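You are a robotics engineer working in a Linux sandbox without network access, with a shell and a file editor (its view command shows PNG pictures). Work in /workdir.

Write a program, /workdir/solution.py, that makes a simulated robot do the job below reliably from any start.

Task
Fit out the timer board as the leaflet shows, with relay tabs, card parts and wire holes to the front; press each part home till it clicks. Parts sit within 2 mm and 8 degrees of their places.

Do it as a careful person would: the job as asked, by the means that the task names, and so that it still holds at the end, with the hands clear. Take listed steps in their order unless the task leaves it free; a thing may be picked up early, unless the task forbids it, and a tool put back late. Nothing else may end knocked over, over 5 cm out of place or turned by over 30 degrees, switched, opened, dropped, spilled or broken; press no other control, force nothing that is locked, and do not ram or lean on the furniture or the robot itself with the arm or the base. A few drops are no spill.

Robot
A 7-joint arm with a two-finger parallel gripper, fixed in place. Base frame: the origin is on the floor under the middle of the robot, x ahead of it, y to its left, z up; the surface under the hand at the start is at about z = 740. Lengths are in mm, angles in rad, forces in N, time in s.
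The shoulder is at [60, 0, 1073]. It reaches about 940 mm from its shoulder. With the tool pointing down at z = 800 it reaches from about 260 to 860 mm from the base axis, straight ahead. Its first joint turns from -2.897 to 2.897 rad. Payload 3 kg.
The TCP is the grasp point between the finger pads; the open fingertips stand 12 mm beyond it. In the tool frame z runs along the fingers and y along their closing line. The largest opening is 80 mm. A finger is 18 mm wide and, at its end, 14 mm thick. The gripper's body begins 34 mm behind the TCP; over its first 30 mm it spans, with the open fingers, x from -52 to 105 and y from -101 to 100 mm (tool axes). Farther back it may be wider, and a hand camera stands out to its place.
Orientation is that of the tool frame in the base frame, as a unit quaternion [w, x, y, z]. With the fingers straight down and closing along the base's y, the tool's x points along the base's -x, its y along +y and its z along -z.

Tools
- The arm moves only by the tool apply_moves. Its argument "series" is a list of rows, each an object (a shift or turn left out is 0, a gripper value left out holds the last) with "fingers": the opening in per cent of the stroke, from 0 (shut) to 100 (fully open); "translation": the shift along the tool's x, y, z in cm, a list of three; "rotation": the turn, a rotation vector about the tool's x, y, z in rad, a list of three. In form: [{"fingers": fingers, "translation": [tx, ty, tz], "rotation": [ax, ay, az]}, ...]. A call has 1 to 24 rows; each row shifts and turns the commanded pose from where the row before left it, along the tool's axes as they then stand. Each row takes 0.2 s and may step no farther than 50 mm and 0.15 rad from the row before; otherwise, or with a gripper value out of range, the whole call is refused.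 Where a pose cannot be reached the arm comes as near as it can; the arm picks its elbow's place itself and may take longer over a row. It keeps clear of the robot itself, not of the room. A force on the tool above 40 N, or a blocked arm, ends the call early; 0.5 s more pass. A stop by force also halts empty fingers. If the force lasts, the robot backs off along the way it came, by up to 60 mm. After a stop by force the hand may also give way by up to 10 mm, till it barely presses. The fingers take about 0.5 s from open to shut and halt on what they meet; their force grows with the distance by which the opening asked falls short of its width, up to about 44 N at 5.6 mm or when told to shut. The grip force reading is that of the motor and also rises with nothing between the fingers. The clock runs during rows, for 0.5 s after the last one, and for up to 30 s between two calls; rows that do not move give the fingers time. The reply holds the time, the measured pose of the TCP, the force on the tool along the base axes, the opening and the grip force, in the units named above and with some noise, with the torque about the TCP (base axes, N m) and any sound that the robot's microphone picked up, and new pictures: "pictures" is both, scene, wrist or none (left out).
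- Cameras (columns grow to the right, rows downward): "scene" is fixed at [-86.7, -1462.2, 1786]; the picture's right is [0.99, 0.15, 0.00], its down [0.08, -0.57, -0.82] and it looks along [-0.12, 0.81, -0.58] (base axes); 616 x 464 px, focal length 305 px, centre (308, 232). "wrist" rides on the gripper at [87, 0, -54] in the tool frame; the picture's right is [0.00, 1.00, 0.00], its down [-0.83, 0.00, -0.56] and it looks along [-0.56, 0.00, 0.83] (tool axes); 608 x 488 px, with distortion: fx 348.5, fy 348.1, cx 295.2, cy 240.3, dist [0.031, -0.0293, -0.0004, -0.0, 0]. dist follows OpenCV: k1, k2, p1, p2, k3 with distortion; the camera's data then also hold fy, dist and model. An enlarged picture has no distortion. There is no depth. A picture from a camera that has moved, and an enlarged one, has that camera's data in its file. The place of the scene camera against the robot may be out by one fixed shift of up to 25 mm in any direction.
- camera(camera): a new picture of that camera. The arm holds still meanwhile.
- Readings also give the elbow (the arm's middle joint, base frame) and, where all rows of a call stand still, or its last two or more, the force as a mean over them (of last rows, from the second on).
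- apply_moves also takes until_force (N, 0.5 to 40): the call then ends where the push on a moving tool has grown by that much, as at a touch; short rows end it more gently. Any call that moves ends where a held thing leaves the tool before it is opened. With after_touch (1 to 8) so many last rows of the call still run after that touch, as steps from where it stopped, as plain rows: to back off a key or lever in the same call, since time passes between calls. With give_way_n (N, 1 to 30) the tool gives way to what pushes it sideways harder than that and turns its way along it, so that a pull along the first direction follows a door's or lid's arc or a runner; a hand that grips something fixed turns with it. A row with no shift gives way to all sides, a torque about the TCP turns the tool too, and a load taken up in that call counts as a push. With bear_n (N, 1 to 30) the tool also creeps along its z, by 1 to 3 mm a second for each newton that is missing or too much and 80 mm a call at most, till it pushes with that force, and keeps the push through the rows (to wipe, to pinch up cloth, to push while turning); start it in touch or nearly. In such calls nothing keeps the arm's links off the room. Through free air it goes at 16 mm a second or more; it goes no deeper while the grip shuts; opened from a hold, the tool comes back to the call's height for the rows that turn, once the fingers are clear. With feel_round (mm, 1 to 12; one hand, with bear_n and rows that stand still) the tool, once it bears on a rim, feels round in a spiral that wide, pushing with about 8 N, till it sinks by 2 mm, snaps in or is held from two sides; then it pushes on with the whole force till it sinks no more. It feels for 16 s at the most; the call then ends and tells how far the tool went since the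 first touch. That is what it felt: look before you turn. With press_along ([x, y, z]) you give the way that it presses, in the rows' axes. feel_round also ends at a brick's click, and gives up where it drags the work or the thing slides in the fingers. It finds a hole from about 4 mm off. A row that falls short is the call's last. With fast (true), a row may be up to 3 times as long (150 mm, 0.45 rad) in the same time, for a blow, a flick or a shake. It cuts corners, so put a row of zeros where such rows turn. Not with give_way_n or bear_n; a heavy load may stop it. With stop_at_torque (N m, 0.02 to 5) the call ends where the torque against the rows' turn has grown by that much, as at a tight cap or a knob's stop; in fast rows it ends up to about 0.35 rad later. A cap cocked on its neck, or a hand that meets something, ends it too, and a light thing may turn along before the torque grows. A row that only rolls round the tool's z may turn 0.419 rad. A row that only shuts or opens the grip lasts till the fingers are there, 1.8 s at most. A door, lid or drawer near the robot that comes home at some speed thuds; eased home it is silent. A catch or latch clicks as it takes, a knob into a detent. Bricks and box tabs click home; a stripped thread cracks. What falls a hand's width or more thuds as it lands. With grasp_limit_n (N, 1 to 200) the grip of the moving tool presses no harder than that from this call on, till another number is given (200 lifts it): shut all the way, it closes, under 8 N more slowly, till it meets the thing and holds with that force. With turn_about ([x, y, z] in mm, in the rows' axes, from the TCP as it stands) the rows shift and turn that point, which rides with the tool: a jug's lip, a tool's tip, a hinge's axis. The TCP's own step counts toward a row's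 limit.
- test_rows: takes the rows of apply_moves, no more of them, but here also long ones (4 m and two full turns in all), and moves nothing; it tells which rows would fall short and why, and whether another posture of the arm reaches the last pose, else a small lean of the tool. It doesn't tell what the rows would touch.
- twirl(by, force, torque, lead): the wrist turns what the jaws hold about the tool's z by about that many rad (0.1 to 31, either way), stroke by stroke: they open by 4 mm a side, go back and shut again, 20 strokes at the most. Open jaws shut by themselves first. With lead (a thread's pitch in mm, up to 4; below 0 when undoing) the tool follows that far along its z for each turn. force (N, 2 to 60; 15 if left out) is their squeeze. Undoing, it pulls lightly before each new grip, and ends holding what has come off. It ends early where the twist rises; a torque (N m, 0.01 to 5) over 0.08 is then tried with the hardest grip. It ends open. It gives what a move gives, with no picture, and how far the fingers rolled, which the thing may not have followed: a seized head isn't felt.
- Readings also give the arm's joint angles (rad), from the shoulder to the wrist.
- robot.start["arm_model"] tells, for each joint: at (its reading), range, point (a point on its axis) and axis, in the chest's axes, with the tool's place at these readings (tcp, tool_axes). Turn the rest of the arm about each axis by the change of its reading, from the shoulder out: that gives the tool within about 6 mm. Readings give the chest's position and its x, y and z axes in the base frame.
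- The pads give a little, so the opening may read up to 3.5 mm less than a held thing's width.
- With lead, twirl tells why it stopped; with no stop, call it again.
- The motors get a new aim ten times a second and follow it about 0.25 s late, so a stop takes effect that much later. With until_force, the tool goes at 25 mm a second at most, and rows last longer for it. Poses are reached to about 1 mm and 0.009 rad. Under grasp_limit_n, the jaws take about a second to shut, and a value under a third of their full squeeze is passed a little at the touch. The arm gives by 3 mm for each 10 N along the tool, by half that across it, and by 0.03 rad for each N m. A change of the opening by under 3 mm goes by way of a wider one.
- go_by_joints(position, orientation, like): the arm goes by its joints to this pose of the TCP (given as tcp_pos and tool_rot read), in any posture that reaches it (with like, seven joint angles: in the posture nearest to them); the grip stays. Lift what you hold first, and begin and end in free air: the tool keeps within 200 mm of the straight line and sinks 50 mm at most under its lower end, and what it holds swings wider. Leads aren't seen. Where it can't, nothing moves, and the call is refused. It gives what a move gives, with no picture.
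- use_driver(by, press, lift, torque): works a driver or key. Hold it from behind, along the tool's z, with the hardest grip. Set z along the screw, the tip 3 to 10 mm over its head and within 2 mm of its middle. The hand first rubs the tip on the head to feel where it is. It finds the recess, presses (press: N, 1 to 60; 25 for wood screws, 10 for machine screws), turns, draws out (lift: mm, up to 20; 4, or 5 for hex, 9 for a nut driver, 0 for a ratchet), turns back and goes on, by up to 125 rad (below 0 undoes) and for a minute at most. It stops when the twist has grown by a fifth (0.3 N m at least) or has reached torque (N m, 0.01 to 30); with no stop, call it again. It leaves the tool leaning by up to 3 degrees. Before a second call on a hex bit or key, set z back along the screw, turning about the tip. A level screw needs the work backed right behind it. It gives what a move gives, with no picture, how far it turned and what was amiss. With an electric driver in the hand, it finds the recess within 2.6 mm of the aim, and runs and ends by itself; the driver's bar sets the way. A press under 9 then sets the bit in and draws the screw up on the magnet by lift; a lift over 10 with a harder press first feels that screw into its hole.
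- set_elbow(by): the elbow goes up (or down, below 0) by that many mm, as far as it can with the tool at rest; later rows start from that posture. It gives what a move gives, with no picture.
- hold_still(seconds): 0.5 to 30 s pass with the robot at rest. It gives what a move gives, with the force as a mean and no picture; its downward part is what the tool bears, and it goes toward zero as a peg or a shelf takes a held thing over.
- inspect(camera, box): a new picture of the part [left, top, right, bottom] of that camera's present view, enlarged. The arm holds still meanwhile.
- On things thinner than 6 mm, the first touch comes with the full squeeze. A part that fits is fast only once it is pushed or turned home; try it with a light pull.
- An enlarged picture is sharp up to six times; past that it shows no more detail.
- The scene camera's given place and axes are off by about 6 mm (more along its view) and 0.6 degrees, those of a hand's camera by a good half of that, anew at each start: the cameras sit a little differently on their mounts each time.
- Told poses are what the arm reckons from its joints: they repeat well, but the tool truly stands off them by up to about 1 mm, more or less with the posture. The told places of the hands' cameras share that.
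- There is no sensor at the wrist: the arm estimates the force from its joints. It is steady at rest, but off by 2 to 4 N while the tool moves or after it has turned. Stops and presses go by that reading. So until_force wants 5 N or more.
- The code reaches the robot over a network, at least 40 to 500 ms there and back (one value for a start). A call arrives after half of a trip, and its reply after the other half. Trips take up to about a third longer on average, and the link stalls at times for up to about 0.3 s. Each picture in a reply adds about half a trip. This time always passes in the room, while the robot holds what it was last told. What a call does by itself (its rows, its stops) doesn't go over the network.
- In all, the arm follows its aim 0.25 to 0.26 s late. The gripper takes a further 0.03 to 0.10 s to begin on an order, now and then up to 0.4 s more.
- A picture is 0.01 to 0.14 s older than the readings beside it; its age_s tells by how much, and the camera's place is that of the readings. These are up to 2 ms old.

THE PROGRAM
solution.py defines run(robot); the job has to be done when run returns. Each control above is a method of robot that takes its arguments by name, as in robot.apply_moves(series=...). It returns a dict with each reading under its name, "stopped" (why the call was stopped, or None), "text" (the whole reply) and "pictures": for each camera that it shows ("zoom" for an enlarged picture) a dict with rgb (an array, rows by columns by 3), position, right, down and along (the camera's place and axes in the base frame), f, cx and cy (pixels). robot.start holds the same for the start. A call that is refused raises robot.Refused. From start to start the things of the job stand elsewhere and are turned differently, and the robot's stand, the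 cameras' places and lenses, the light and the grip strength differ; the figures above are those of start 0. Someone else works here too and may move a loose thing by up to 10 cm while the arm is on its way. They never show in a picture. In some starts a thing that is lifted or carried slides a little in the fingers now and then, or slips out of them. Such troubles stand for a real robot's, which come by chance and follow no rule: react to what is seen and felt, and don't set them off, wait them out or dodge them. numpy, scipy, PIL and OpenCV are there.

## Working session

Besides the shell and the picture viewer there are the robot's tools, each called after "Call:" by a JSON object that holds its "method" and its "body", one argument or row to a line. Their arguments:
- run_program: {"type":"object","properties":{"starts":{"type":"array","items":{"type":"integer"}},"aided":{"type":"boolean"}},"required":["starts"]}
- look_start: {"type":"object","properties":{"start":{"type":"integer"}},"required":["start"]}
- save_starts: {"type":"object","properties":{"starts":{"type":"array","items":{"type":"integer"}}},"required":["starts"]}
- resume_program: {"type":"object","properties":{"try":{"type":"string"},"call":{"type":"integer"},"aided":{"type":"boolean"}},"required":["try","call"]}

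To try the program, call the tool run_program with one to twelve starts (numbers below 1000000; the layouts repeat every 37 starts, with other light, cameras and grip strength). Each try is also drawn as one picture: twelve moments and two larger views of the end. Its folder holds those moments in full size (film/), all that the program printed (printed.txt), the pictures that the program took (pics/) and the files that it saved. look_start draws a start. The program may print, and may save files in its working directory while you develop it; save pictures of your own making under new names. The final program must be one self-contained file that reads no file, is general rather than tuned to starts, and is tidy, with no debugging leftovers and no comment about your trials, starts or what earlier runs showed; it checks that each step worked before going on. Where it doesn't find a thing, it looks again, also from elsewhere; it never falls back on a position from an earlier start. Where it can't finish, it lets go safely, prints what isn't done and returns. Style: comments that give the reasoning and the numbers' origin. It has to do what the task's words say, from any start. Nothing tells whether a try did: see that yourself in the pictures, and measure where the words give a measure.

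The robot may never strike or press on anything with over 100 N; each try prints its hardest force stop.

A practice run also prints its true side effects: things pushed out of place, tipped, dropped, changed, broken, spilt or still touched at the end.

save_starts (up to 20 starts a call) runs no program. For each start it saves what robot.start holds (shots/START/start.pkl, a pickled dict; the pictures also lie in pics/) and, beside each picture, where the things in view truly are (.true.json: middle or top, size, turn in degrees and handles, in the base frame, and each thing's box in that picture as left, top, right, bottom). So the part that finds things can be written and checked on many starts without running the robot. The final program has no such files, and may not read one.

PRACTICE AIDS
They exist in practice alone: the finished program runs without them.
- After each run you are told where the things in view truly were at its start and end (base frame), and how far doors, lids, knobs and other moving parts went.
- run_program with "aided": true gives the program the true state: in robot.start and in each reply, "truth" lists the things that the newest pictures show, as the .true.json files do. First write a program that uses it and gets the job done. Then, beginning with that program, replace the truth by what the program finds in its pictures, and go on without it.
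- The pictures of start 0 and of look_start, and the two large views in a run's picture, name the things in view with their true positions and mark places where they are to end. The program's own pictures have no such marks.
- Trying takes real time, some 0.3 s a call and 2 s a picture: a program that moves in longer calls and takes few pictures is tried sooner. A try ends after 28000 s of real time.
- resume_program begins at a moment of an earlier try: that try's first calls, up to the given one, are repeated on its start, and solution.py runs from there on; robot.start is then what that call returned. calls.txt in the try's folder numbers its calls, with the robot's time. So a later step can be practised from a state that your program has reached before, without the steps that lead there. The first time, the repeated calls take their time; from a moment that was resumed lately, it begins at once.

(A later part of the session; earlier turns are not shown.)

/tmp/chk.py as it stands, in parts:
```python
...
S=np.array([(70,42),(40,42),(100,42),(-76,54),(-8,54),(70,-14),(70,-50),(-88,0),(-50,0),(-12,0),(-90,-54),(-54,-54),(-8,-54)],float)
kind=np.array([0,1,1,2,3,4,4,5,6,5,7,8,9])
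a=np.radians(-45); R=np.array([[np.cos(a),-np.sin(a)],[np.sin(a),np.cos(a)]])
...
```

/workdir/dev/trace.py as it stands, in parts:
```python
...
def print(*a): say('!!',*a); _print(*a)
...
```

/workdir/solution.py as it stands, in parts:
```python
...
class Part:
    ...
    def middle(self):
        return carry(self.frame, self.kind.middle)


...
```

```bash
cd /workdir && ./py - <<'EOF'
import numpy as np
ns={}; exec(open('/workdir/solution.py').read(),ns)
M=np.array([np.array(seat)+k.middle for k,seat in ns['STEPS']])
print('middles off the seat (y):',{k.name:round(k.middle[1],1) for k,_ in ns['STEPS'] if abs(k.middle[1])>0.1})
print('expected end heights',np.round(M[:,2]+740,1))
src=open('/tmp/chk.py').read().replace("kind=np.array","S=M[:,:2]\nkind=np.array")
exec(src)
EOF
```

```text
middles off the seat (y): {'red display card': np.float64(-2.6), 'purple logic card': np.float64(-1.2)}
expected end heights [781.  772.5 772.5 785.  785.  768.4 768.4 780.6 780.6 780.6 771.7 771.7
 771.7]
85 worst 0.8 mm (kind 0), without the cards 0.8
86 worst 0.8 mm (kind 4), without the cards 0.8
87 worst 0.7 mm (kind 3), without the cards 0.6
88 worst 0.8 mm (kind 4), without the cards 0.8
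90 worst 0.7 mm (kind 4), without the cards 0.7
91 worst 0.6 mm (kind 4), without the cards 0.6
92 worst 0.7 mm (kind 4), without the cards 0.7
93 worst 0.8 mm (kind 4), without the cards 0.8
94 worst 0.6 mm (kind 5), without the cards 0.6
95 worst 0.7 mm (kind 3), without the cards 0.6
96 worst 0.8 mm (kind 4), without the cards 0.8
```

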